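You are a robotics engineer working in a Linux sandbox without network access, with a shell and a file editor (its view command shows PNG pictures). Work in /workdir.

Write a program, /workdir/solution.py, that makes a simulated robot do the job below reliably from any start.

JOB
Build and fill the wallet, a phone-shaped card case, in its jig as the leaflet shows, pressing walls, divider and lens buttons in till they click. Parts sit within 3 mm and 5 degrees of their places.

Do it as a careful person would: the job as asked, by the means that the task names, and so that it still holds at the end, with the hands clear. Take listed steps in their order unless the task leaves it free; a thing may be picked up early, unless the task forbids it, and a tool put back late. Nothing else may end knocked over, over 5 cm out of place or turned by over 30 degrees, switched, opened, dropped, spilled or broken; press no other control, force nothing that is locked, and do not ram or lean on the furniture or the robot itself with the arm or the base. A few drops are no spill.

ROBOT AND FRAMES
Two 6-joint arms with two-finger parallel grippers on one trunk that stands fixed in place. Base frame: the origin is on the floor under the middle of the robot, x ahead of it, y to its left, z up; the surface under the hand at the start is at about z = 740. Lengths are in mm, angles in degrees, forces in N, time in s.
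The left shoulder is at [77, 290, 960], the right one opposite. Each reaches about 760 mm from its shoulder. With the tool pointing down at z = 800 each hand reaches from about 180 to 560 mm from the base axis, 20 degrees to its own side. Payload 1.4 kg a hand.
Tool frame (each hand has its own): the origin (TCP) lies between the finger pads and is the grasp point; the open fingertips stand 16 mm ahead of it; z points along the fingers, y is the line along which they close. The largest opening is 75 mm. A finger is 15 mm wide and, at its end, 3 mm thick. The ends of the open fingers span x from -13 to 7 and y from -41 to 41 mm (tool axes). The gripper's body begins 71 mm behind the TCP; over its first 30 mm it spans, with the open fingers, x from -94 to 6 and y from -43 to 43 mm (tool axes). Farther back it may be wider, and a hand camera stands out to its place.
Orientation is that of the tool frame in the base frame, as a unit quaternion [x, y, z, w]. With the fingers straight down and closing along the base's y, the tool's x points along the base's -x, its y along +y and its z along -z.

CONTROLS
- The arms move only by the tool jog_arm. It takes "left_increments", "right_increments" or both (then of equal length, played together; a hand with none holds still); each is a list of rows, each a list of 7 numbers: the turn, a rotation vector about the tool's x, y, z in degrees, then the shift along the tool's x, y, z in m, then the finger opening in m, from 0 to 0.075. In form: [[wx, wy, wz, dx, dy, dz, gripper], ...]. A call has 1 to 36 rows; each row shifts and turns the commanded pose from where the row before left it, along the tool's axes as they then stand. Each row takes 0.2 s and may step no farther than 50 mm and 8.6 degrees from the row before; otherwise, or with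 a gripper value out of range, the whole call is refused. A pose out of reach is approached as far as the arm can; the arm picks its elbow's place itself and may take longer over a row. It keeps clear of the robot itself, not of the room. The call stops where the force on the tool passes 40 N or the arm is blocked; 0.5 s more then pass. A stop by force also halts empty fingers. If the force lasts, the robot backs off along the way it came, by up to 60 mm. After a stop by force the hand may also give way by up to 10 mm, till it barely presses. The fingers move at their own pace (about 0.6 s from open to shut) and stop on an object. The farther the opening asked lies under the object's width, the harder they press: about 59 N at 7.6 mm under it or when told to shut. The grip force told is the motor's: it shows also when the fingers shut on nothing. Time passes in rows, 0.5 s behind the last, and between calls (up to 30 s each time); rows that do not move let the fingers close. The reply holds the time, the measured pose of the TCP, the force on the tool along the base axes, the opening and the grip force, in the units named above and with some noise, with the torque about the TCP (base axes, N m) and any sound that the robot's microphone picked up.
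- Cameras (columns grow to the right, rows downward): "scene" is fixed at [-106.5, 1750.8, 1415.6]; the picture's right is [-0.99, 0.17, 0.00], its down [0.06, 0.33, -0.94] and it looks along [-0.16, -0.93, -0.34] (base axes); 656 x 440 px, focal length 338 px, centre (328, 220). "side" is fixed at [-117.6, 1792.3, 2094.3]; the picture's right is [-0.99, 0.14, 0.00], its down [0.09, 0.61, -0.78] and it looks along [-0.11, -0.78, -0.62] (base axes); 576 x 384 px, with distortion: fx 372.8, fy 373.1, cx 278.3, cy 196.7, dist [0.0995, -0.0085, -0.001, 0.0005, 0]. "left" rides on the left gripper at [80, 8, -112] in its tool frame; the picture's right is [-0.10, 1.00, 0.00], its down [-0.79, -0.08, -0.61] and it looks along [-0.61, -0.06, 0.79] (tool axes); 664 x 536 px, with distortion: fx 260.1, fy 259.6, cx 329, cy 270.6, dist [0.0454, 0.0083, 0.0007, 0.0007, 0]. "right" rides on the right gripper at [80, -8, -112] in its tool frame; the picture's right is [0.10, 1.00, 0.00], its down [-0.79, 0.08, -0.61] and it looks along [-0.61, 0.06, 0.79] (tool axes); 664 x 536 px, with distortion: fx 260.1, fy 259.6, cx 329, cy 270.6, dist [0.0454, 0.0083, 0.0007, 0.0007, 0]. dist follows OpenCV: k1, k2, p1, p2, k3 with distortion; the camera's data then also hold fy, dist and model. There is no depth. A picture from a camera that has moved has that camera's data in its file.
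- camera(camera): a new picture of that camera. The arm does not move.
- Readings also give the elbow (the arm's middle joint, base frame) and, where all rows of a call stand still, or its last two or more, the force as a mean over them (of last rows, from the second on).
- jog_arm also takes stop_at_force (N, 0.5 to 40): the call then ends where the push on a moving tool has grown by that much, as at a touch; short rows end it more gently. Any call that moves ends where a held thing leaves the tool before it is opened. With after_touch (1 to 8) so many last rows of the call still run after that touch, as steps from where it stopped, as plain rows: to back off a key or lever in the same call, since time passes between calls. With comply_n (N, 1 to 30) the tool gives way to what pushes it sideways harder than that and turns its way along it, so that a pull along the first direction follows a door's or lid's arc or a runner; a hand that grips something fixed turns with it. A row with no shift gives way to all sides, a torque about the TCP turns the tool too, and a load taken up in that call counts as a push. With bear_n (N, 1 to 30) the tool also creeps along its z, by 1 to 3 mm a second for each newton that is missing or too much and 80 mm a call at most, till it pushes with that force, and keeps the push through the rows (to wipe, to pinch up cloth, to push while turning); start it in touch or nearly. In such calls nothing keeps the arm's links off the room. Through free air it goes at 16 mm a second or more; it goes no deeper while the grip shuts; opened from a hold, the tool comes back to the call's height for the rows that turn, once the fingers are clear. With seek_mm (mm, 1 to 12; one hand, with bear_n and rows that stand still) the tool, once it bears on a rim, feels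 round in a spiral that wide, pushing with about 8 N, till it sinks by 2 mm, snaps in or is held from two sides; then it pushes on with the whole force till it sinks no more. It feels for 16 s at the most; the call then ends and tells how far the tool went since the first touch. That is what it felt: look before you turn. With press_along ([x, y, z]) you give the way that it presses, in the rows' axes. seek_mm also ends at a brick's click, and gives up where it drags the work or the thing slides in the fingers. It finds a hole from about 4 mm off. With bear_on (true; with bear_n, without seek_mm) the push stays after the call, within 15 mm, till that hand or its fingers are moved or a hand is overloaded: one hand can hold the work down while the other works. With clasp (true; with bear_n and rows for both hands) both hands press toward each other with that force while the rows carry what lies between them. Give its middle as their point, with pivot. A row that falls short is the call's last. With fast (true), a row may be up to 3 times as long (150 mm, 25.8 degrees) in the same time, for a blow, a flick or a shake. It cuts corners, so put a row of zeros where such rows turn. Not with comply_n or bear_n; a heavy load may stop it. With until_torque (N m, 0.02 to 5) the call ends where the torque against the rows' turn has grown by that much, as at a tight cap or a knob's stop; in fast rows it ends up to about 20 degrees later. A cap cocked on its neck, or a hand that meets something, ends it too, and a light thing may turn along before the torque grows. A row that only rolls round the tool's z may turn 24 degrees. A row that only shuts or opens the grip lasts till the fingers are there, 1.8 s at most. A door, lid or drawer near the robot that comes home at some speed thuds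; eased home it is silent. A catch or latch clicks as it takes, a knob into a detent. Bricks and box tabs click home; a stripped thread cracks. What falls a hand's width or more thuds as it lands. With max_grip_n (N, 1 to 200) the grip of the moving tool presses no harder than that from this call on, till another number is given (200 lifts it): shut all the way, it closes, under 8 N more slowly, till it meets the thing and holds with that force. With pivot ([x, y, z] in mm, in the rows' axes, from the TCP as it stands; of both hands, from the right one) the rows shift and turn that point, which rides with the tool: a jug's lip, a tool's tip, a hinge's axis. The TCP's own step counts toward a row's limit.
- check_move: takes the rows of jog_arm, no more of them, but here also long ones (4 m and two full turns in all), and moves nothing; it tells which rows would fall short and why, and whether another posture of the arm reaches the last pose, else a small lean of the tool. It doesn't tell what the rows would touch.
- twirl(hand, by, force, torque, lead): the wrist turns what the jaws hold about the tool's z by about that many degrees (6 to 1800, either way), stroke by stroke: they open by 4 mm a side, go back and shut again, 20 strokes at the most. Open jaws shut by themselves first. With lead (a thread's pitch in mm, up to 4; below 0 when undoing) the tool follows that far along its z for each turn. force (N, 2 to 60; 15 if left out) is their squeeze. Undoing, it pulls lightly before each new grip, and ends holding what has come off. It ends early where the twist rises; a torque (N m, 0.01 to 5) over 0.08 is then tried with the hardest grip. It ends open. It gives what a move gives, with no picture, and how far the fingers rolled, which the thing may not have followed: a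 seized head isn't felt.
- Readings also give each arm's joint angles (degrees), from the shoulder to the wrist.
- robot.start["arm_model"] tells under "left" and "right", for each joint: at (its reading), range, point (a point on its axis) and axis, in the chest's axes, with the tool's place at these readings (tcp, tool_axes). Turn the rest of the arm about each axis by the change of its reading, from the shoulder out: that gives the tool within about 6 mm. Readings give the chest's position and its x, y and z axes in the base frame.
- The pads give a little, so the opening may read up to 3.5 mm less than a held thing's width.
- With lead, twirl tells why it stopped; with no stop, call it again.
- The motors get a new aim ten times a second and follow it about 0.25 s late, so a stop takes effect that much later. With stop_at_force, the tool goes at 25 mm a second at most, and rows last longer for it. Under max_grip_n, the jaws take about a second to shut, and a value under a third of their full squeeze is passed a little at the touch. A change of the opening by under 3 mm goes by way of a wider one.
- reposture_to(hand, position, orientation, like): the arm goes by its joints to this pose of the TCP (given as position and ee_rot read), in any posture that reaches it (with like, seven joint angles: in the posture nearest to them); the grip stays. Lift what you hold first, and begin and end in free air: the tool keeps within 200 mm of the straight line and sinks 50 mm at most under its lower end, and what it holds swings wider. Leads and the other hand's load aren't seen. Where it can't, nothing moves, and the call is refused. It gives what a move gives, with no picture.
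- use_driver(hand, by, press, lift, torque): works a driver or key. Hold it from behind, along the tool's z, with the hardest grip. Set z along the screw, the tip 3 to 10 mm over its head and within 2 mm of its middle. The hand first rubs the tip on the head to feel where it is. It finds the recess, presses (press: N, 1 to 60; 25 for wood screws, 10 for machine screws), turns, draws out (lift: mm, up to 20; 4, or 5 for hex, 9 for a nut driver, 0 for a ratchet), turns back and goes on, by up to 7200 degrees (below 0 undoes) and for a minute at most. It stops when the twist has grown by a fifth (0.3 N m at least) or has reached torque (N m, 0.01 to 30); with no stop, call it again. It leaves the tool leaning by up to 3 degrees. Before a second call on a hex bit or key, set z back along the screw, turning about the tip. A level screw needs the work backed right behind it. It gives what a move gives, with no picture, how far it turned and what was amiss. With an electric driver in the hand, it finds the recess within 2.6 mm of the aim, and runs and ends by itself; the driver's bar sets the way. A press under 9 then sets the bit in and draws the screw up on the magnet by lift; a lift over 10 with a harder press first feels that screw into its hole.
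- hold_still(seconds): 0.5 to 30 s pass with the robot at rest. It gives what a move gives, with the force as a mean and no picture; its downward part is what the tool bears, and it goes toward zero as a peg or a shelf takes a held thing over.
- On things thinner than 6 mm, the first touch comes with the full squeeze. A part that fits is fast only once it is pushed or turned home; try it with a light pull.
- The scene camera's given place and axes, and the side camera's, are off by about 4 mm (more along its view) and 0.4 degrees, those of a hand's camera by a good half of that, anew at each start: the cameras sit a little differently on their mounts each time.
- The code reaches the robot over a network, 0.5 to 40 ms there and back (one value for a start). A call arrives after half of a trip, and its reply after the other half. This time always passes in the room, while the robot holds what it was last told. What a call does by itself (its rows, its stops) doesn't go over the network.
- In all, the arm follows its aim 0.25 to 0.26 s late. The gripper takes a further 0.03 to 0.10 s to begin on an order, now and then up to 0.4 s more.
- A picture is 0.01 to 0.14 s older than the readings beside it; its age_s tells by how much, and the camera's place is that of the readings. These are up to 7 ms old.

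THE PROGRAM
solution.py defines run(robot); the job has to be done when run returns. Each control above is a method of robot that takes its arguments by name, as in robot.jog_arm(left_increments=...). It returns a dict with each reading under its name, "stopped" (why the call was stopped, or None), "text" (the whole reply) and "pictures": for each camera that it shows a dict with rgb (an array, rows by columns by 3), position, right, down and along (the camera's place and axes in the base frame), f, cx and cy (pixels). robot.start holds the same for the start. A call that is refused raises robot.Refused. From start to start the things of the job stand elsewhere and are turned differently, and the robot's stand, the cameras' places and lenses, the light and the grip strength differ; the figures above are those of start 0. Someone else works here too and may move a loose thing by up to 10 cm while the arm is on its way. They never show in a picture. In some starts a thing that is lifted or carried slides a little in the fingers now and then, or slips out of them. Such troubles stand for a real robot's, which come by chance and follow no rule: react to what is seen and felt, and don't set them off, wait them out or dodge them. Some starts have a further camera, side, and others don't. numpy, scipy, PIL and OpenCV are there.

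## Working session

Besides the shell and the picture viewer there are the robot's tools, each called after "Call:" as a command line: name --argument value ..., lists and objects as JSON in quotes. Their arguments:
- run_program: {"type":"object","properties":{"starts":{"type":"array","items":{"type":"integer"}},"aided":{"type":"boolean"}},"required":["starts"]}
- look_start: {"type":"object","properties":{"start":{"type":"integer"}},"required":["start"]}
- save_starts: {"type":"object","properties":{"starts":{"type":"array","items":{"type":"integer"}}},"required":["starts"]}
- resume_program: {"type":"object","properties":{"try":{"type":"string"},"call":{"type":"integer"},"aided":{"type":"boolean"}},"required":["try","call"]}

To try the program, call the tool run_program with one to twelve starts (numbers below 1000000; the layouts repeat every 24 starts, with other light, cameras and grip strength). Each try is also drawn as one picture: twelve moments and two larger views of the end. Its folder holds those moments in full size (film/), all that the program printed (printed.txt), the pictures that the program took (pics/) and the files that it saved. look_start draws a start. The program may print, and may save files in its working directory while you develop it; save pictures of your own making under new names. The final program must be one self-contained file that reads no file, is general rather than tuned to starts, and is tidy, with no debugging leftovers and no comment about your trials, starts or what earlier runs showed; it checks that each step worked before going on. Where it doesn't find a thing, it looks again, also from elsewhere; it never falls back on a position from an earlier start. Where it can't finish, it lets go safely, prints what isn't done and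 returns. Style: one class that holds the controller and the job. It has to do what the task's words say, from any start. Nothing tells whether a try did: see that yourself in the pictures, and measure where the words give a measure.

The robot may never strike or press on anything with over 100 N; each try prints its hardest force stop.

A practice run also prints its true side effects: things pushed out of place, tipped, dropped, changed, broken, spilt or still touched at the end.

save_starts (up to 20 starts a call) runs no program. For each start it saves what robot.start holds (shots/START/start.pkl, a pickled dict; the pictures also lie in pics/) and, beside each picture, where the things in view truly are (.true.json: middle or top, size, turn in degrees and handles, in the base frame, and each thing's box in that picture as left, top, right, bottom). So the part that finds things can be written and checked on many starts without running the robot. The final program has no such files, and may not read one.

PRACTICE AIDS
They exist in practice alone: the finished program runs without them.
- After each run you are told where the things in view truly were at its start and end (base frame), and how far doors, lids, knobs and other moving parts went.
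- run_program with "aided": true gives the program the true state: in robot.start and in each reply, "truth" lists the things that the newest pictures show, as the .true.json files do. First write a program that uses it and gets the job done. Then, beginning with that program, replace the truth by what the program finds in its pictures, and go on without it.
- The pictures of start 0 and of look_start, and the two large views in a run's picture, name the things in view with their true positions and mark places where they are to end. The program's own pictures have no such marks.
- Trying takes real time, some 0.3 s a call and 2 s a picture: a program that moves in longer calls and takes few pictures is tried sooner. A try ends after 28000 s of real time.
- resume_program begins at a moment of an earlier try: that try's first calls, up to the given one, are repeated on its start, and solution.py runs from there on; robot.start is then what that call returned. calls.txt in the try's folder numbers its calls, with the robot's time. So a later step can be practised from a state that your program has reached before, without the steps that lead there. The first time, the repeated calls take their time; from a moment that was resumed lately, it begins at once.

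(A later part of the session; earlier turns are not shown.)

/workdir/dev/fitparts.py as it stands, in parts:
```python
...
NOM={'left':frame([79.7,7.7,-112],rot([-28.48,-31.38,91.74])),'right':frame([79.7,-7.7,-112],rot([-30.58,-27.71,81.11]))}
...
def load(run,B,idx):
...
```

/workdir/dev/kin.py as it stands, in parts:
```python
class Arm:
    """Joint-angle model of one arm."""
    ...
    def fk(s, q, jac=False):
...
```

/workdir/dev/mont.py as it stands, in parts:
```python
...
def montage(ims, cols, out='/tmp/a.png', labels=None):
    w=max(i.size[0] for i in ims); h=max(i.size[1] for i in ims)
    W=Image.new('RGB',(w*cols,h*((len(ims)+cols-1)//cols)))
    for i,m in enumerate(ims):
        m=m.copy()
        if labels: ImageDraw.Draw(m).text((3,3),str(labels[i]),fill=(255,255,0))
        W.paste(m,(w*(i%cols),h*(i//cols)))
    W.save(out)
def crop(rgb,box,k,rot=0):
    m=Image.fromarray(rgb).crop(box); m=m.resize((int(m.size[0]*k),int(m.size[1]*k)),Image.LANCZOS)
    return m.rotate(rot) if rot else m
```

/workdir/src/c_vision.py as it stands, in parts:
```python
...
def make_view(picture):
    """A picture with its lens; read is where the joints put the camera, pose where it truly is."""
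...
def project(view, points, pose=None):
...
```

```bash
cd /workdir && cat dev/base.py dev/kin.py dev/mont.py dev/fitparts.py dev/fitparts2.py dev/e5.py; cat shots/3/pics/*right.true.json | head -c 3000
```

```text
import pickle, time
import numpy as np, cv2
from scipy.spatial.transform import Rotation as Rot

DOWN = np.diag([-1.0, 1.0, -1.0])
def rz(a): return Rot.from_euler('z', a, degrees=True).as_matrix()
def ry(a): return Rot.from_euler('y', a, degrees=True).as_matrix()
def rx(a): return Rot.from_euler('x', a, degrees=True).as_matrix()

class Dev:
    def __init__(s, robot):
        s.r = robot; s.last = robot.start; s.log = []
        s.cmd = {h: s.pose(h) for h in ('left', 'right')}
        s.grip = {h: 75.0 for h in s.cmd}
        s.arm = {h: Arm(robot.start['arm_model'][h], np.array([0, 0, 960.])) for h in s.cmd} if 'arm_model' in robot.start else None
    def pose(s, h):
        return np.array(s.last[h + '_position'], float), Rot.from_quat(s.last[h + '_ee_rot']).as_matrix()
    def rows(s, h, p, R, grip=None, step=40, turn=8, frm=None):
        p0, R0 = frm or s.cmd[h]
        rv = Rot.from_matrix(R0.T @ R).as_rotvec(degrees=True)
        n = int(max(1, np.ceil(np.linalg.norm(p - p0) / step), np.ceil(np.linalg.norm(rv) / turn)))
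        g = s.grip[h] if grip is None else grip
        out = []
        for i in range(n):
            Ri = R0 @ Rot.from_rotvec(rv * i / n, degrees=True).as_matrix()
            out.append([*(rv / n), *(Ri.T @ (p - p0) / n / 1000), g / 1000])
        return [[float(x) for x in r] for r in out]
    def go(s, h, p, R, grip=None, step=40, turn=8, **kw):
        p = np.array(p, float)
        if s.arm and s.arm[h].ik(p, R)[1] > .1:
            print('UNREACHABLE', h, p); return None
        rows = s.rows(h, p, R, grip, step, turn)
        if grip is not None: s.grip[h] = grip
        for i in range(0, len(rows), 36):
            s.last = s.r.jog_arm(**{h + '_increments': rows[i:i + 36]}, **kw)
        s.cmd[h] = (p, R)
        if s.last['stopped'] or 'short by' in s.last['text']:
            s.cmd[h] = s.pose(h); print('RESET', [l for l in s.last['text'].split('\n') if 'short by' in l])
        q, Q = s.pose(h)
        print(h, 'go', p.round(1), 'err', (q - p).round(1), Rot.from_matrix(Q @ R.T).as_rotvec(degrees=True).round(1), 'F', s.last[h + '_force'], 'gap', s.last[h + '_finger_gap'], s.last['stopped'], 't', s.last['clock'], *[l for l in s.last['text'].split('\n') if 'sound' in l or 'heard' in l or 'click' in l])
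        return s.last
    def cam(s, h, tag=''):
        r = s.r.camera(camera=h)
        s.log.append((tag, h, r, {k: v for k, v in s.last.items() if k != 'pictures'}))
        return r
    def save(s, name='log.pkl'):
        pickle.dump(s.log, open(name, 'wb'))
class Arm:
    """Joint-angle model of one arm."""
    def __init__(s, m, chest):
        k = [0, 1, 3, 4, 5, 6]
        s.at = np.array(m['at'])[k]; s.rng = np.array(m['range'])[k]
        s.pt = np.array(m['point'])[k] + chest; s.ax = np.array(m['axis'])[k]
        s.ax /= np.linalg.norm(s.ax, axis=1)[:, None]
        s.tcp = np.array(m['tcp']) + chest
        s.R0 = Rot.from_matrix(np.array(m['tool_axes']).T).as_matrix()
    def fk(s, q, jac=False):
        R = np.eye(3); t = np.zeros(3); P = []; A = []
        for i in range(6):
            P.append(R @ s.pt[i] + t); A.append(R @ s.ax[i])
            Q = cv2.Rodrigues(s.ax[i] * np.radians(q[i] - s.at[i]))[0]
            t = t + R @ (s.pt[i] - Q @ s.pt[i]); R = R @ Q
        p = R @ s.tcp + t
        if not jac: return p, R @ s.R0
        P = np.array(P); A = np.array(A)
        return p, R @ s.R0, np.vstack([np.cross(A, p - P).T, A.T]), P
    def ik(s, p, R, q=None):
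        if q is None:
            side = np.sign(s.pt[0, 1]); w = p - R @ [44, 0, 200] - s.pt[0]
            a = np.degrees(np.arctan2(w[1], w[0]))
            yaw = (np.degrees(np.arctan2(-R[1, 0], -R[0, 0])) - a + 180) % 360 - 180
            q = np.array([-side * a, 35, 85, 55, 90, side * yaw])
        q = np.array(q, float)
        for _ in range(40):
            pp, RR, J, _ = s.fk(q, True)
            e = np.r_[p - pp, 200 * cv2.Rodrigues(R @ RR.T)[0].ravel()]
            if np.abs(e).max() < .02: break
            J[3:] *= 200
            dq = np.degrees(np.linalg.solve(J.T @ J + 20 * np.eye(6), J.T @ e))
            q = np.clip(q + dq * min(1, 25 / np.abs(dq).max()), s.rng[:, 0], s.rng[:, 1])
        return q, np.linalg.norm(e)
import sys,pickle
from PIL import Image, ImageDraw
def montage(ims, cols, out='/tmp/a.png', labels=None):
    w=max(i.size[0] for i in ims); h=max(i.size[1] for i in ims)
    W=Image.new('RGB',(w*cols,h*((len(ims)+cols-1)//cols)))
    for i,m in enumerate(ims):
        m=m.copy()
        if labels: ImageDraw.Draw(m).text((3,3),str(labels[i]),fill=(255,255,0))
        W.paste(m,(w*(i%cols),h*(i//cols)))
    W.save(out)
def crop(rgb,box,k,rot=0):
    m=Image.fromarray(rgb).crop(box); m=m.resize((int(m.size[0]*k),int(m.size[1]*k)),Image.LANCZOS)
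    return m.rotate(rot) if rot else m
for f in ('a_geom','b_parts','c_vision'): exec(open(f'src/{f}.py').read())
exec(open('dev/mont.py').read())
import json
np.set_printoptions(suppress=True,linewidth=200,precision=2)
NOM={'left':frame([79.7,7.7,-112],rot([-28.48,-31.38,91.74])),'right':frame([79.7,-7.7,-112],rot([-30.58,-27.71,81.11]))}
board=Record(shape=board_shape(),pose=np.eye(4)); back=Record(shape=back_shape(),pose=np.eye(4))
ex=[Record(shape=make_shape(([box(0,0,w,h)],0,.8,c)),pose=shift(x,y,756)) for x,y,w,h,c in ((250,-92,85.6,54,(220,180,50)),(250,-12,85.6,54,(120,60,160)),(0,-88,25,15,(50,140,80)),(-55,-88,25,15,(180,60,50)))]
ex.append(Record(shape=make_shape(([box(0,0,58,36)],0,6,(210,200,170))),pose=shift(0,84,756)))
static=[board,back]+ex
def overlay(view,things,others,k=2,c=None,w=100):
    im=np.array(Image.fromarray(np.clip((view.rgb/255.)**.7*255,0,255).astype(np.uint8)).resize([int(x*k) for x in view.size],Image.LANCZOS))
    for i,t in enumerate(things):
        e=visible_edges(view,t,others)
        for p in (project(view,apply(t.pose,e.points))+.5)*k-.5:
            cv2.circle(im,(int(round(p[0]*8)),int(round(p[1]*8))),6,(255,0,0) if i%2==0 else (0,255,0),-1,cv2.LINE_AA,3)
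    im=Image.fromarray(im)
    return im if c is None else im.crop([int(k*x) for x in (c[0]-w,c[1]-w*.75,c[0]+w,c[1]+w*.75)])
def load(run,B,idx):
    L=pickle.load(open(f'runs/{run}/log.pkl','rb')); out=[]
    for i in idx:
        t,h,r,last=L[i]; v=make_view(r['pictures'][h]); hide_hand(v,NOM[h],last[h+'_finger_gap']); best=None
        for d in itertools.product((-2,0,2),(-2,0,2)):
            v.pose=nudge(inv(B)@v.read,np.r_[0,0,0,d,0])
            locate_camera(v,static,static,(20,14,10,6,4,3,2,1.5,1.2,1.2),stiffness(v.pose,4,2))
            if best is None or v.trust>best[0]: best=(v.trust,v.pose)
        v.trust,v.pose=best; out.append(v); print(run,i,round(v.trust,2),offset(v.pose,inv(B)@v.read))
    return out
def Bof(x,y): return frame([x,y,0],rot([0,0,-90]))
if __name__=='__main__' and not __import__('os').path.exists('dev/pv.pkl'):
    D=dict(long=load('007_start11',Bof(475,55),(0,1,2)),grey=load('007_start12',Bof(475,5),(0,1,2)),div=load('007_start12',Bof(475,5),(3,4,5,6)),
      lens=load('007_start23',Bof(375,55),(8,9,10,11)),lens2=load('007_start23',Bof(375,55),(4,5,6,7)),grey2=load('007_start23',Bof(375,55),(0,1,2,3)),
      white=load('004_start3',Bof(375,-45),(3,4,8,18))+load('005_start3',Bof(375,-45),(17,18,27,28,29,30,31)))
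    for vs in D.values():
        for v in vs: v.image=None
    pickle.dump(D,open('dev/pv.pkl','wb'))
exec(open('dev/fitparts.py').read())
D=pickle.load(open('dev/pv.pkl','rb'))
for vs in D.values():
    for v in vs: v.image=cv2.GaussianBlur(v.rgb.astype(np.float32),(0,0),.6)
def endring(p):
    w,t,r,a=p['W']/2,p['t'],p['r'],p['a']
    return np.vstack([[(w,a)],[(w-t,a)],arc(w-r,r-t/2,r-t,0,-90,4),arc(r-w,r-t/2,r-t,-90,-180,4),[(t-w,a)],[(-w,a)],arc(r-w,r-t/2,r,180,270,4),arc(w-r,r-t/2,r,270,360,4)])
M=dict(
 long=(lambda p:make_shape(([box(0,0,p['L'],p['t'])],0,p['h'],WHITE),*[([box(x,0,p['tl'],p['tw'])],-p['th'],0,WHITE) for x in (-p['tx'],p['tx'])]),dict(L=109,t=4.4,h=7.6,tl=19.8,tw=2.4,th=2.4,tx=32)),
 div=(lambda p:make_shape(([box(0,0,p['L'],p['t'])],0,p['h'],WHITE),([box(0,0,p['tl'],p['tw'])],-p['th'],0,WHITE)),dict(L=63,t=4.4,h=5.6,tl=21.8,tw=2.4,th=2.4)),
 white=(lambda p:make_shape(([endring(p)],0,p['h'],WHITE)),dict(W=73,t=4.4,r=9.5,a=22.3,h=7.6)),
 grey=(lambda p:make_shape(([endring(p)],0,p['h'],(135,135,142)),([box(0,(p['s']+2.2)/2,64.4,p['s']-2.2)],0,p['sh'],(130,130,137))),dict(W=73,t=4.4,r=9.5,a=22.3,h=7.6,s=14,sh=5.6)),
 lens=(lambda p:make_shape(([disc(0,0,p['r'])],0,p['h'],(45,45,48)),([disc(0,0,p['g'])],p['h'],p['h']+p['gh'],(40,70,130)),([disc(0,0,p['pr'])],-p['ph'],0,WHITE)),dict(r=8.5,h=6.2,g=6,gh=.5,pr=5.4,ph=4.5)))
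def search(shape,vs,c,Rs,mid):
    best=None
    for R in Rs:
        T=frame(c,R)@shift(*-np.array(mid)); t=fit_shape(shape,T,vs,[board,back],(10,7,5,3,2,1.5),stiffness(T,3,6))
        if best is None or t.share>best.share: best=t
    return best
def Rz(a): return rot([0,0,a])
cases=[('long','long',(92,-53,751),[Rz(a+2)@rot([s,0,0]) for a in (0,90) for s in (90,-90)],(0,0,2.6)),
 ('div','div',(-149,-103,751),[Rz(a+20)@rot([s,0,0]) for a in (0,90) for s in (90,-90)],(0,0,1.6)),
 ('white','white',(-76,90,753),[Rz(a-40) for a in (90,270)],(0,10,2.6)),
 ('grey','grey',(-89,55,755),[Rz(a+216) for a in (90,270)],(0,10,2.6)),
 ('grey','grey2',(-293,-21,755),[Rz(a+52) for a in (90,270)],(0,10,2.6)),
 ('lens','lens',(-103,-78,754.5),[Rz(0)],(0,0,1)),
 ('lens','lens2',(111,-142,748),[Rz(a)@rot([90,0,0]) for a in range(0,360,30)],(0,0,1))]
ims=[]
for m,key,c,Rs,mid in cases:
    f,p=M[m]; p=dict(p); vs=D[key]; t=search(f(p),vs,c,Rs,mid); keys=list(p); p0=np.array([p[k] for k in keys])
    for reach in (2.5,2,2,1.5,1.5,1.2,1.2,1.2):
        sh=f(p); t.shape=sh; dP=np.stack([(f({**p,k:p[k]+1e-4}).points-sh.points)/1e-4 if len(f({**p,k:p[k]+1e-4}).points)==len(sh.points) else 0*sh.points for k in keys],-1)
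        K=len(keys); H=np.eye(K+6)*.3; g=np.zeros(K+6); R=t.pose[:3,:3]
        for v in vs:
            e=visible_edges(v,t,[board,back])
            if not len(e.points): continue
            idx=[np.argmin(norm(sh.points-q)) for q in e.points]
            miss,st,mv=match_edges(v,apply(t.pose,e.points),e.along@R.T,e.step,reach)
            J=np.c_[np.einsum('ni,nik->nk',mv@R,dP[idx]),mv,np.radians(np.cross(e.points@R.T,mv))]
            w=np.clip(st/10,0,1)**2*np.clip(1-(miss/(1.2*reach))**2,0,1)**2
            H+=J.T@(J*w[:,None]); g+=J.T@(w*miss)
        d=np.linalg.solve(H,g); t.pose=nudge(t.pose,d[K:])
        for k,x in zip(keys,d): p[k]+=x
    t=fit_shape(f(p),t.pose,vs,[board,back],(1.5,1.2),stiffness(t.pose,3,6))
    print(key,round(t.share,2),t.pose[:3,3],round(lean(t.pose),1),{k:round(float(x),2) for k,x in p.items()})
    for v in vs[:2]+vs[-1:]:
        w=35 if m=='lens' else 110; ims.append(overlay(v,[t],[board,back],160/w,project(v,np.array(c,float)),w))
montage(ims,6)
def run(robot):
    d = Dev(robot)
    seen = {}
    for t in robot.start['truth']: seen[t['name'], tuple(t['centre'])] = t
    d.go('left', [250, 330, 1000], DOWN, grip=0); d.go('right', [250, -330, 1000], DOWN, grip=0)
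    for t in seen.values():
        if (t['tilt'] > 50 and t['centre'][0] < 560) or 'grey' in t['name'] or ('lens' in t['name'] and t['centre'][0] < 450):
            c = np.array(t['centre']); h = 'left' if c[1] > 0 else 'right'; sg = 1 if h == 'left' else -1
            print(t)
            d.go(h, [380, sg * 200, 900], DOWN)
            for pitch, yaw, off in ((0, 0, 5), (25, 0, 65), (20, 50, 55), (20, -50, 55)):
                R = rz(yaw) @ ry(-pitch) @ DOWN
                p = c - rz(yaw) @ [off, 0, 0] - R @ [80, 0, -112]; p[2] = 797
                if d.go(h, p, R): d.cam(h, t)
            d.go(h, [380, sg * 200, 900], DOWN); d.go(h, [250, sg * 330, 1000], DOWN)
    d.save()
{"time_s": 0.0, "things": [{"name": "sim pocket insert", "centre": [459.0, -45.0, 759.0], "size": [36.0, 58.0, 6.0], "yaw": 0.0, "tilt": 0, "foot_top_z": [756.0, 762.0], "box": [431, 261, 477, 284]}, {"name": "red sim card", "centre": [287.0, 10.0, 756.0], "size": [25.0, 15.0, 1.0], "yaw": -90.0, "tilt": 0, "foot_top_z": [756.0, 757.0], "box": [548, 142, 582, 160]}, {"name": "green sim card", "centre": [287.0, -45.0, 756.0], "size": [25.0, 15.0, 1.0], "yaw": -90.0, "tilt": 0, "foot_top_z": [756.0, 757.0], "box": [498, 138, 530, 157]}, {"name": "orange eject pin", "centre": [287.0, -103.0, 757.0], "size": [26.0, 10.0, 2.0], "yaw": -90.0, "tilt": 0, "foot_top_z": [756.0, 758.0], "box": [449, 138, 475, 150]}, {"name": "yellow travel card", "centre": [283.0, -295.0, 756.0], "size": [86.0, 54.0, 1.0], "yaw": -90.0, "tilt": 0, "foot_top_z": [756.0, 757.0], "box": [242, 84, 328, 153]}, {"name": "purple travel card", "centre": [363.0, -295.0, 756.0], "size": [86.0, 54.0, 1.0], "yaw": -90.0, "tilt": 0, "foot_top_z": [756.0, 757.0], "box": [250, 169, 322, 218]}, {"name": "blue wallet cover", "centre": [455.0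, -248.0, 761.0], "size": [162.0, 76.0, 10.0], "yaw": -90.0, "tilt": 0, "foot_top_z": [756.0, 766.0], "box": [262, 231, 377, 283]}, {"name": "long wall strip", "centre": [229.0, 49.0, 751.0], "size": [109.0, 4.0, 10.0], "yaw": -175.0, "tilt": 8, "foot_top_z": [738.0, 764.0], "box": [607, -5, 698, 150]}, {"name": "long wall strip", "centre": [407.0, 278.0, 751.0], "size": [109.0, 4.0, 10.0], "yaw": -54.0, "tilt": 8, "foot_top_z": [738.0, 764.0], "box": [654, 265, 677, 280]}, {"name": "white end wall", "centre": [465.0, 31.0, 753.0], "size": [24.0, 73.0, 10.0], "yaw": -130.0, "tilt": 6, "foot_top_z": [747.0, 760.0], "box": [473, 260, 528, 295]}, {"name": "grey end wall", "centre": [229.0, -92.0, 748.0], "size": [24.0, 73.0, 10.0], "yaw": -51.0, "tilt": 10, "foot_top_z": [737.0, 759.0], "box": [466, 24, 524, 122]}, {"name": "divider strip", "centre": [479.0, 261.0, 753.0], "size": [4.0, 63.0, 8.0], "yaw": 159.0, "tilt": 0, "foot_top_z": [749.0, 757.0], "box": [630, 287, 665, 306]}, {"name": "black lens button", "centre": [217.0, -207.0, 745.0], "size": [17.0, 17.0, 11.0], "yaw": 160.0, "tilt": 0, "foot_top_z": [740.0, 751.0], "box": [371, 33, 391, 59]}, {"name": "black lens button", "centre": [347.0, -410.0, 745.0], "size": [17.0, 17.0, 11.0], "yaw": -74.0, "tilt": 0, "foot_top_z": [740.0, 751.0], "box": [182, 160, 200, 177]}, {"name": "slotted wallet back", "centre": [375.0, -45.0, 751.0], "size": [162.0, 76.0, 4.0], "yaw": -90.0, "tilt": 0, "foot_top_z": [749.0, 753.0], "box": [408, 184, 552, 249]}, {"name": "wallet parts board", "centre": [375.0, -45.0, 748.0], "size": [620.0, 250.0, 16.0], "yaw": -90.0, "tilt": 0, "foot_top_z": [740.0, 756.0], "box": [226, 55, 690, 304]}]}
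```

View /workdir/start0/pics/000_right.png

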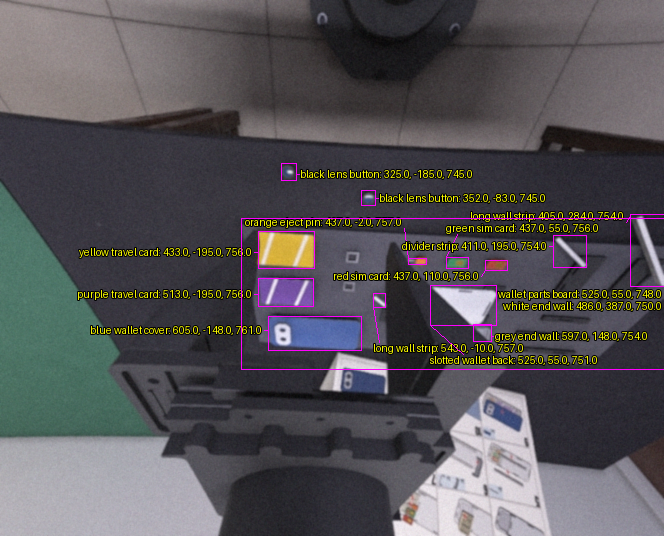

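```bash
cd /workdir && ls runs/003_start3 runs/003_start3/pics runs/004_start3/pics | head -80; python3 -c "
import pickle
for r in ('004_start3','005_start3','006_start3'):
    L=pickle.load(open(f'runs/{r}/log.pkl','rb'))
    print(r,[(i,str(l[0])[:14],l[1][0]) for i,l in enumerate(L)])
"
```

```text
runs/003_start3:
calls.txt
film
film.png
log.pkl
pics
printed.txt
solution.py

runs/003_start3/pics:
000_left.json
000_left.png
000_right.json
000_right.png
000_scene.json
000_scene.png
000_side.json
000_side.png
003_right.json
003_right.png
006_right.json
006_right.png
008_right.json
008_right.png
010_right.json
010_right.png
012_right.json
012_right.png
014_right.json
014_right.png
018_right.json
018_right.png
020_right.json
020_right.png
022_right.json
022_right.png
024_right.json
024_right.png
027_right.json
027_right.png
029_right.json
029_right.png

runs/004_start3/pics:
000_left.json
000_left.png
000_right.json
000_right.png
000_scene.json
000_scene.png
000_side.json
000_side.png
003_right.json
003_right.png
006_right.json
006_right.png
008_right.json
008_right.png
011_right.json
011_right.png
013_right.json
013_right.png
016_right.json
016_right.png
018_right.json
018_right.png
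020_right.json
020_right.png
022_right.json
022_right.png
025_right.json
025_right.png
027_right.json
027_right.png
029_right.json
029_right.png
031_right.json
031_right.png
034_right.json
034_right.png
004_start3 [(0, '', 'r'), (1, '', 'r'), (2, '', 'r'), (3, '', 'r'), (4, '', 'r'), (5, '', 'r'), (6, '', 'r'), (7, '', 'r'), (8, '', 'r'), (9, '', 'r'), (10, '', 'r'), (11, '', 'r'), (12, '', 'r'), (13, '', 'r'), (14, '', 'r'), (15, '', 'r'), (16, '', 'r'), (17, '', 'r'), (18, '', 'l'), (19, '', 'l'), (20, '', 'l'), (21, '', 'l'), (22, '', 'l'), (23, '', 'l'), (24, '', 'l')]
005_start3 [(0, 'finger', 'r'), (1, 'finger', 'r'), (2, 'finger', 'r'), (3, 'finger', 'r'), (4, 'finger', 'r'), (5, 'finger', 'l'), (6, 'finger', 'l'), (7, 'finger', 'l'), (8, 'finger', 'l'), (9, 'finger', 'l'), (10, 'other', 'l'), (11, 'other', 'l'), (12, 'other', 'l'), (13, '', 'r'), (14, '', 'r'), (15, '', 'r'), (16, '', 'r'), (17, '', 'r'), (18, '', 'r'), (19, '', 'r'), (20, '', 'r'), (21, '', 'r'), (22, '', 'r'), (23, '', 'r'), (24, '', 'r'), (25, '', 'r'), (26, '', 'l'), (27, '', 'l'), (28, '', 'l'), (29, '', 'l'), (30, '', 'l'), (31, '', 'l'), (32, '', 'l')]
006_start3 [(0, '(array([30.927', 'r'), (1, '(array([31.427', 'r'), (2, '(array([31.927', 'r'), (3, '(array([32.427', 'r'), (4, '(array([31.927', 'r'), (5, '(array([31.427', 'r'), (6, '(array([30.927', 'r'), (7, '(array([30.427', 'r'), (8, '(array([29.927', 'r'), (9, '(array([29.427', 'r'), (10, '(array([29.927', 'r'), (11, '(array([30.427', 'r'), (12, '(array([30.927', 'r'), (13, '(array([31.427', 'r'), (14, '(array([31.927', 'r'), (15, '(array([32.427', 'r'), (16, '(array([29.427', 'r'), (17, '(array([30.927', 'r'), (18, '(array([32.427', 'r'), (19, '(array([30.927', 'r'), (20, '(array([29.927', 'r'), (21, '(array([31.927', 'r'), (22, '(array([29.927',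 'r'), (23, '(array([31.927', 'r')]
```

```bash
cd /workdir && python3 -c "
exec(open('dev/mont.py').read())
import glob
fs=sorted(glob.glob('runs/003_start3/pics/0[0-9][0-9]_right.png'))[1:]
montage([Image.open(f).crop((0,0,664,400)).resize((332,200)) for f in fs],4,labels=[f[-13:] for f in fs])
"
```

```text
(no output)
```

View /tmp/a.png

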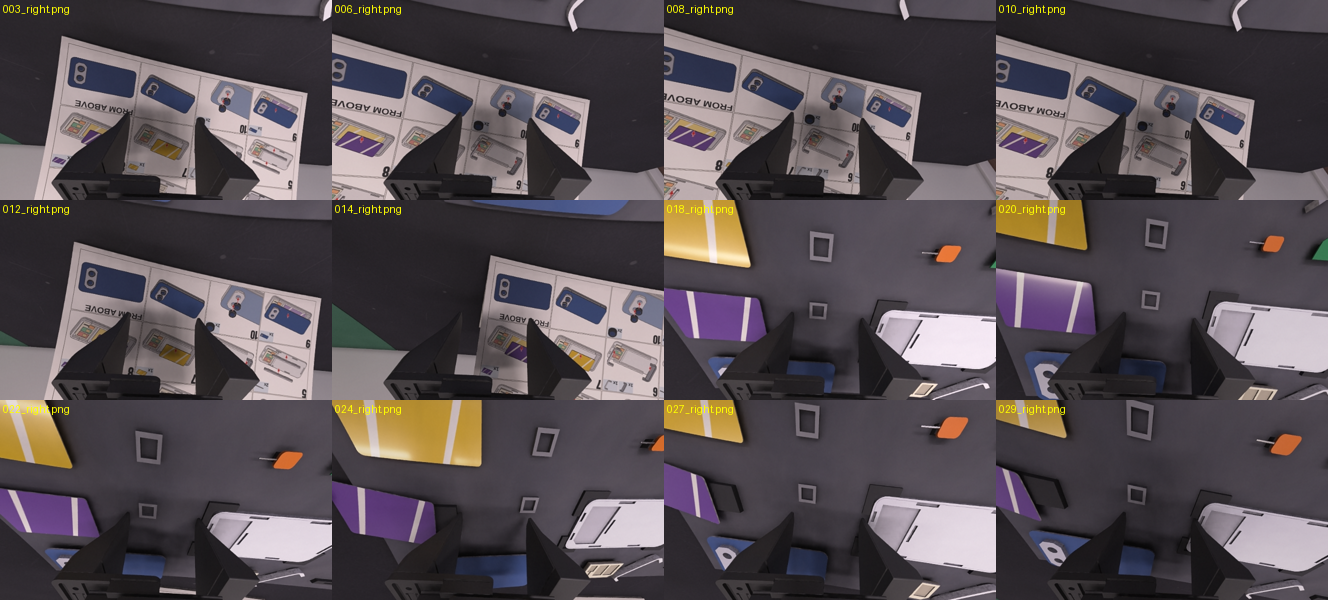

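```bash
cd /workdir && python3 -c "
exec(open('dev/mont.py').read())
import pickle,numpy as np
L=pickle.load(open('runs/004_start3/log.pkl','rb'))
montage([Image.fromarray(l[2]['pictures'][l[1]]['rgb']).crop((0,0,664,400)).resize((266,160)) for l in L],5,labels=list(range(len(L))))
"
```

```text
(no output)
```

View /tmp/a.png

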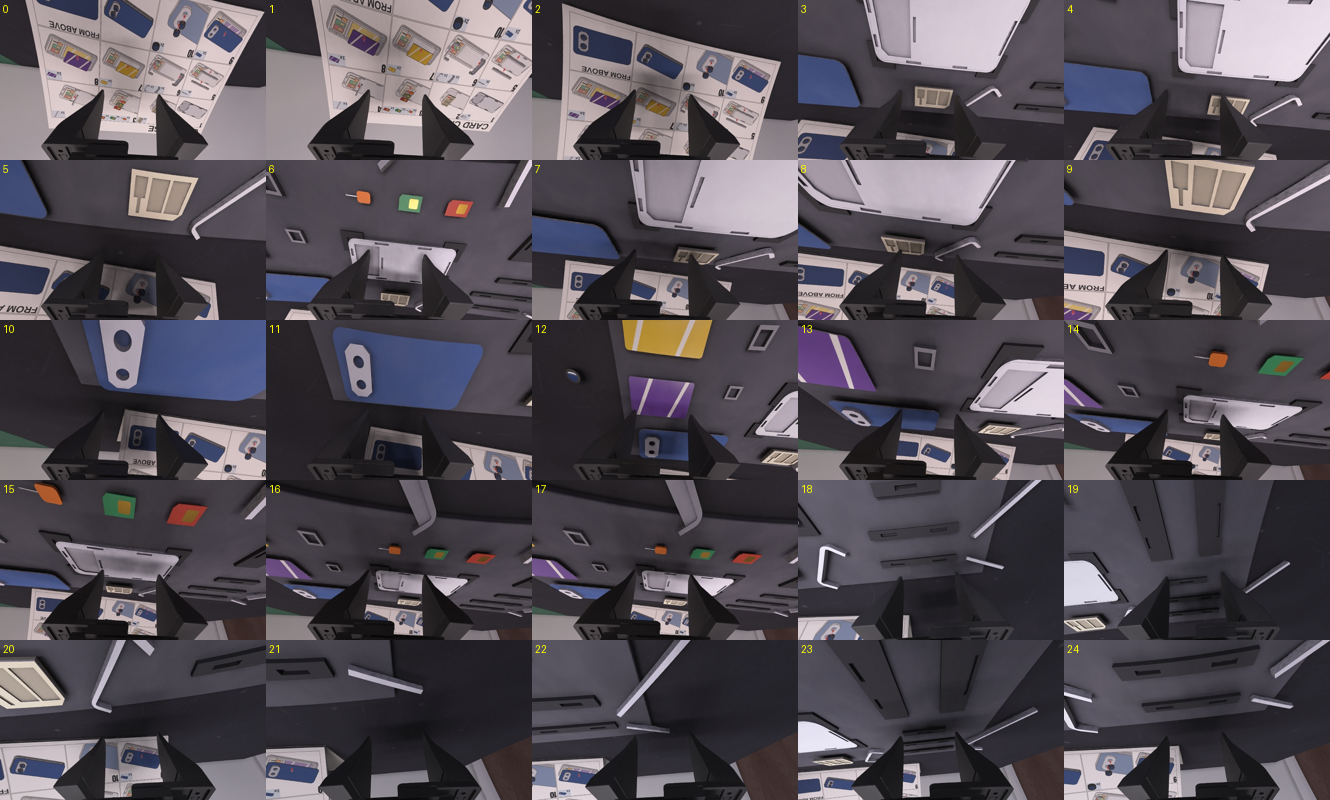

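```bash
cd /workdir && python3 -c "
exec(open('dev/mont.py').read())
import pickle,numpy as np
L=pickle.load(open('runs/004_start3/log.pkl','rb'))
montage([crop(L[1][2]['pictures']['right']['rgb'],(100,0,664,300),2.3,180),crop(L[2][2]['pictures']['right']['rgb'],(70,20,634,320),2.3,180)],1)
"
```

```text
(no output)
```

View /tmp/a.png

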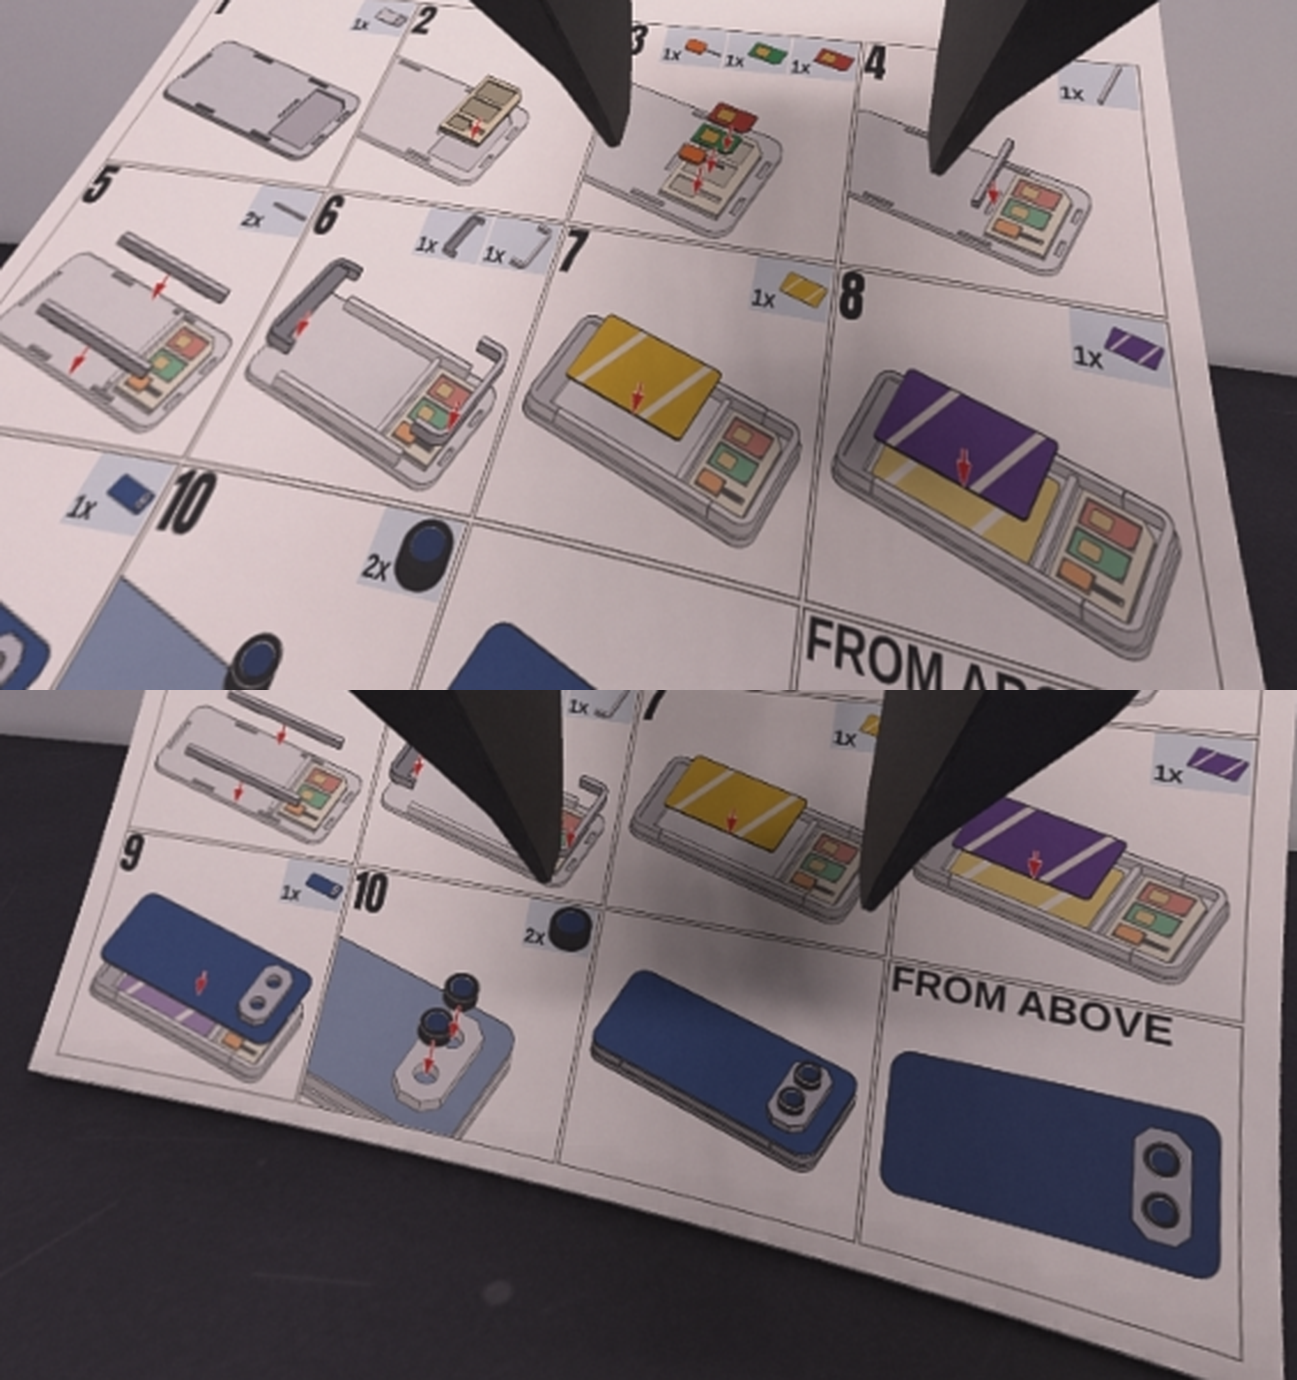

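```bash
cd /workdir && python3 -c "
import pickle,numpy as np
np.set_printoptions(suppress=True,linewidth=200,precision=2)
exec(open('dev/base.py').read());exec(open('dev/kin.py').read())
for s in (0,5,17):
    S=pickle.load(open(f'shots/{s}/start.pkl','rb'))
    if s==0: print(S.keys()); print(S['arm_model']['left']['range'],S['arm_model']['right']['range']); print(S['text'][:1500])
    print(S['chest position'],S['chest axes'])
    for h in ('left','right'):
        a=Arm(S['arm_model'][h],np.array([0,0,960.]))
        p,R,J,P=a.fk([0,0,90,90,90,0],True); print(h,p,J[3:].T.round(2).tolist(),P.round(1).tolist())
"; cat runs/007_start11/calls.txt | head -8; python3 -c "
import pickle
L=pickle.load(open('/workdir/runs/007_start11/log.pkl','rb')); print(L[0][3]['text'][:1500]); print(L[0][3].keys()); print({k:v for k,v in L[0][2]['pictures']['left' if L[0][1]=='left' else 'right'].items() if k!='rgb'})"
```

```text
dict_keys(['stopped', 'text', 'clock', 'left_position', 'left_ee_rot', 'left_force', 'left_ft_torque', 'left_finger_gap', 'left_finger_force', 'left_joint angles', 'left_elbow', 'right_position', 'right_ee_rot', 'right_force', 'right_ft_torque', 'right_finger_gap', 'right_finger_force', 'right_joint angles', 'right_elbow', 'chest position', 'chest axes', 'pictures', 'arm_model'])
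[[-148.0, 173.0], [-88.0, 118.0], [0.0, 0.0], [2.0, 175.0], [-88.0, 88.0], [2.0, 178.0], [-118.0, 118.0]] [[-148.0, 173.0], [-88.0, 118.0], [0.0, 0.0], [2.0, 175.0], [-88.0, 88.0], [2.0, 178.0], [-118.0, 118.0]]
clock: 0.0
left_position: [305.6, 134.1, 1007.9]
left_ee_rot: [-0.002, 1.0, -0.003, -0.001]
left_force: [0.1, 0.4, -0.1]
left_ft_torque: [0.03, 0.06, 0.01]
left_finger_gap: 75.0
left_finger_force: 0.1
left_joint angles: [29.6, 13.8, 0.0, 82.7, 83.4, 89.7, 29.8]
left_elbow: [132.0, 258.7, 1216.0]
right_position: [310.5, -122.1, 963.0]
right_ee_rot: [-0.002, 1.0, 0.004, 0.003]
right_force: [-0.4, 0.8, -0.4]
right_ft_torque: [0.02, -0.01, -0.01]
right_finger_gap: 75.0
right_finger_force: 0.1
right_joint angles: [31.0, 15.4, 0.0, 90.9, 73.3, 89.8, 30.8]
right_elbow: [136.7, -254.0, 1214.9]
chest position: [-0.0, 0.0, 960.1]
chest axes: [[1.0, 0.0004, 0.0], [-0.0004, 1.0, 0.0], [0.0, 0.0, 1.0]]
[-0.0, 0.0, 960.1] [[1.0, 0.0004, 0.0], [-0.0004, 1.0, 0.0], [0.0, 0.0, 1.0]]
left [ 280.97  300.02 1043.73] [[0.0, 0.0, -1.0], [-0.0, 1.0, 0.0], [-0.0, 1.0, -0.0], [-0.0, 1.0, -0.0], [1.0, 0.0, 0.0], [-0.0, -0.0, 1.0]] [[60.0, 300.0, 919.1], [80.0, 300.0, 960.0], [80.0, 300.0, 1224.0], [325.0, 300.0, 1284.0], [364.5, 300.0, 1210.0], [325.0, 300.0, 1174.7]]
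right [ 280.99 -300.   1043.72] [[0.0, 0.0, 1.0], [-0.0, 1.0, 0.0], [-0.0, 1.0, -0.0], [-0.0, 1.0, -0.0], [-1.0, -0.0, -0.0], [0.0, 0.0, -1.0]] [[60.0, -300.0, 919.1], [80.0, -300.0, 960.0], [79.9, -300.0, 1224.0], [325.0, -300.0, 1284.0], [364.5, -300.0, 1210.0], [325.0, -300.0, 1174.7]]
[-0.0, -0.0, 960.0] [[1.0, 0.0, 0.0], [0.0, 1.0, 0.0], [0.0, 0.0, 1.0]]
left [ 281.07  299.95 1043.66] [[0.0, 0.0, -1.0], [-0.0, 1.0, 0.0], [-0.0, 1.0, 0.0], [-0.0, 1.0, -0.0], [1.0, 0.0, 0.0], [-0.0, 0.0, 1.0]] [[60.0, 300.0, 919.1], [80.0, 300.0, 960.0], [80.0, 300.0, 1224.0], [325.0, 300.0, 1284.0], [364.5, 300.0, 1210.0], [325.0, 300.0, 1174.7]]
right [ 281.04 -299.95 1043.74] [[0.0, 0.0, 1.0], [0.0, 1.0, 0.0], [0.0, 1.0, -0.0], [0.0, 1.0, -0.0], [-1.0, 0.0, 0.0], [-0.0, 0.0, -1.0]] [[60.0, -300.0, 919.1], [80.0, -299.9, 960.0], [80.0, -300.0, 1224.0], [325.0, -299.9, 1284.0], [364.5, -300.0, 1209.9], [325.0, -300.0, 1174.7]]
[0.0, -0.0, 959.8] [[1.0, 0.0, 0.0], [0.0, 1.0, 0.0], [0.0, 0.0, 1.0]]
left [ 281.    300.01 1043.75] [[0.0, 0.0, -1.0], [-0.0, 1.0, 0.0], [-0.0, 1.0, -0.0], [-0.0, 1.0, -0.0], [1.0, 0.0, -0.0], [0.0, 0.0, 1.0]] [[60.0, 300.0, 919.1], [80.0, 300.0, 960.0], [80.1, 300.0, 1224.0], [325.0, 300.0, 1284.0], [364.5, 300.0, 1210.0], [325.0, 300.0, 1174.7]]
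right [ 281.   -300.02 1043.7 ] [[0.0, 0.0, 1.0], [-0.0, 1.0, 0.0], [-0.0, 1.0, 0.0], [-0.0, 1.0, 0.0], [-1.0, -0.0, -0.0], [0.0, 0.0, -1.0]] [[60.0, -300.0, 919.1], [80.0, -299.9, 960.0], [80.1, -300.0, 1224.0], [325.0, -300.0, 1284.0], [364.5, -300.0, 1209.9], [325.0, -299.9, 1174.7]]
1 1.4 s jog_arm
2 2.5 s jog_arm
3 4.2 s jog_arm
4 5.9 s jog_arm
5 5.9 s camera
6 7.9 s jog_arm
7 7.9 s camera
8 11.0 s jog_arm
clock: 5.9
left_position: [254.1, 331.5, 1000.4]
left_ee_rot: [-0.003, 1.0, -0.001, 0.0]
left_force: [1.3, -0.3, 0.0]
left_ft_torque: [-0.01, -0.05, 0.05]
left_finger_gap: 0.0
left_finger_force: 42.3
left_joint angles: [-7.6, -6.9, 0.0, 106.4, 80.4, 89.9, -7.4]
left_elbow: [49.0, 298.1, 1222.1]
right_position: [475.7, -40.3, 798.6]
right_ee_rot: [-0.002, 0.977, 0.001, 0.214]
right_force: [-4.2, -2.6, 0.6]
right_ft_torque: [-0.03, 0.02, 0.04]
right_finger_gap: 0.0
right_finger_force: 44.2
right_joint angles: [33.9, 46.1, 0.0, 82.6, 30.4, 103.4, 31.1]
right_elbow: [234.0, -182.9, 1143.1]
right joints allow a turn about the tool's z of: [80.0, -150.0]
chest position: [-0.0, -0.2, 960.0]
chest axes: [[1.0, 0.0, 0.0], [0.0, 1.0, 0.0], [0.0, 0.0, 1.0]]
dict_keys(['stopped', 'text', 'clock', 'left_position', 'left_ee_rot', 'left_force', 'left_ft_torque', 'left_finger_gap', 'left_finger_force', 'left_joint angles', 'left_elbow', 'right_position', 'right_ee_rot', 'right_force', 'right_ft_torque', 'right_finger_gap', 'right_finger_force', 'right_joint angles', 'right_elbow', "right joints allow a turn about the tool's z of", 'chest position', 'chest axes', 'truth'])
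{'position': array([357.3, -48.8, 866.8]), 'right': array([-0.0952,  0.9946, -0.0405]), 'down': array([0.4598, 0.08  , 0.8844]), 'along': array([ 0.8829,  0.0655, -0.465 ]), 'f': 260.1, 'cx': 329.0, 'cy': 270.6, 'fy': 259.6, 'dist': array([0.0454, 0.0083, 0.0007, 0.0007, 0.    ]), 'model': 'radial', 'age_s': 0.034}
```

```bash
cd /workdir && cat > /tmp/t.py <<'E'
exec(open('dev/fitparts.py').read().split("if __name__")[0])
L=pickle.load(open('runs/005_start3/log.pkl','rb'))
ims=[]
for i in (1,2,4,6,7,9):
    t,h,r,last=L[i]; v=make_view(r['pictures'][h]); g=last[h+'_finger_gap']
    c=project(v,np.array([7,g/2+1.4,16.]),NOM[h]); print(h,g,c)
    k=7; x0,y0=int(c[0])-30,int(c[1])-12
    im=crop(np.clip((v.rgb/255.)**.6*255,0,255).astype(np.uint8),(x0,y0,x0+60,y0+60),k); d=ImageDraw.Draw(im)
    P=(np.array(FINGER[0])+(0,g/2,0))
    for p in project(v,P,NOM[h]): 
        x,y=(p-(x0,y0)+.5)*k; d.ellipse((x-2,y-2,x+2,y+2),fill='red')
    ims.append(im)
montage(ims,3)
E
python3 /tmp/t.py
```

```text
right 54.0 [379.89 238.25]
right 25.0 [354.52 236.12]
right 0.0 [332.46 234.25]
left 54.0 [378.99 229.46]
left 25.0 [352.71 231.75]
left 0.0 [330.38 233.68]
```

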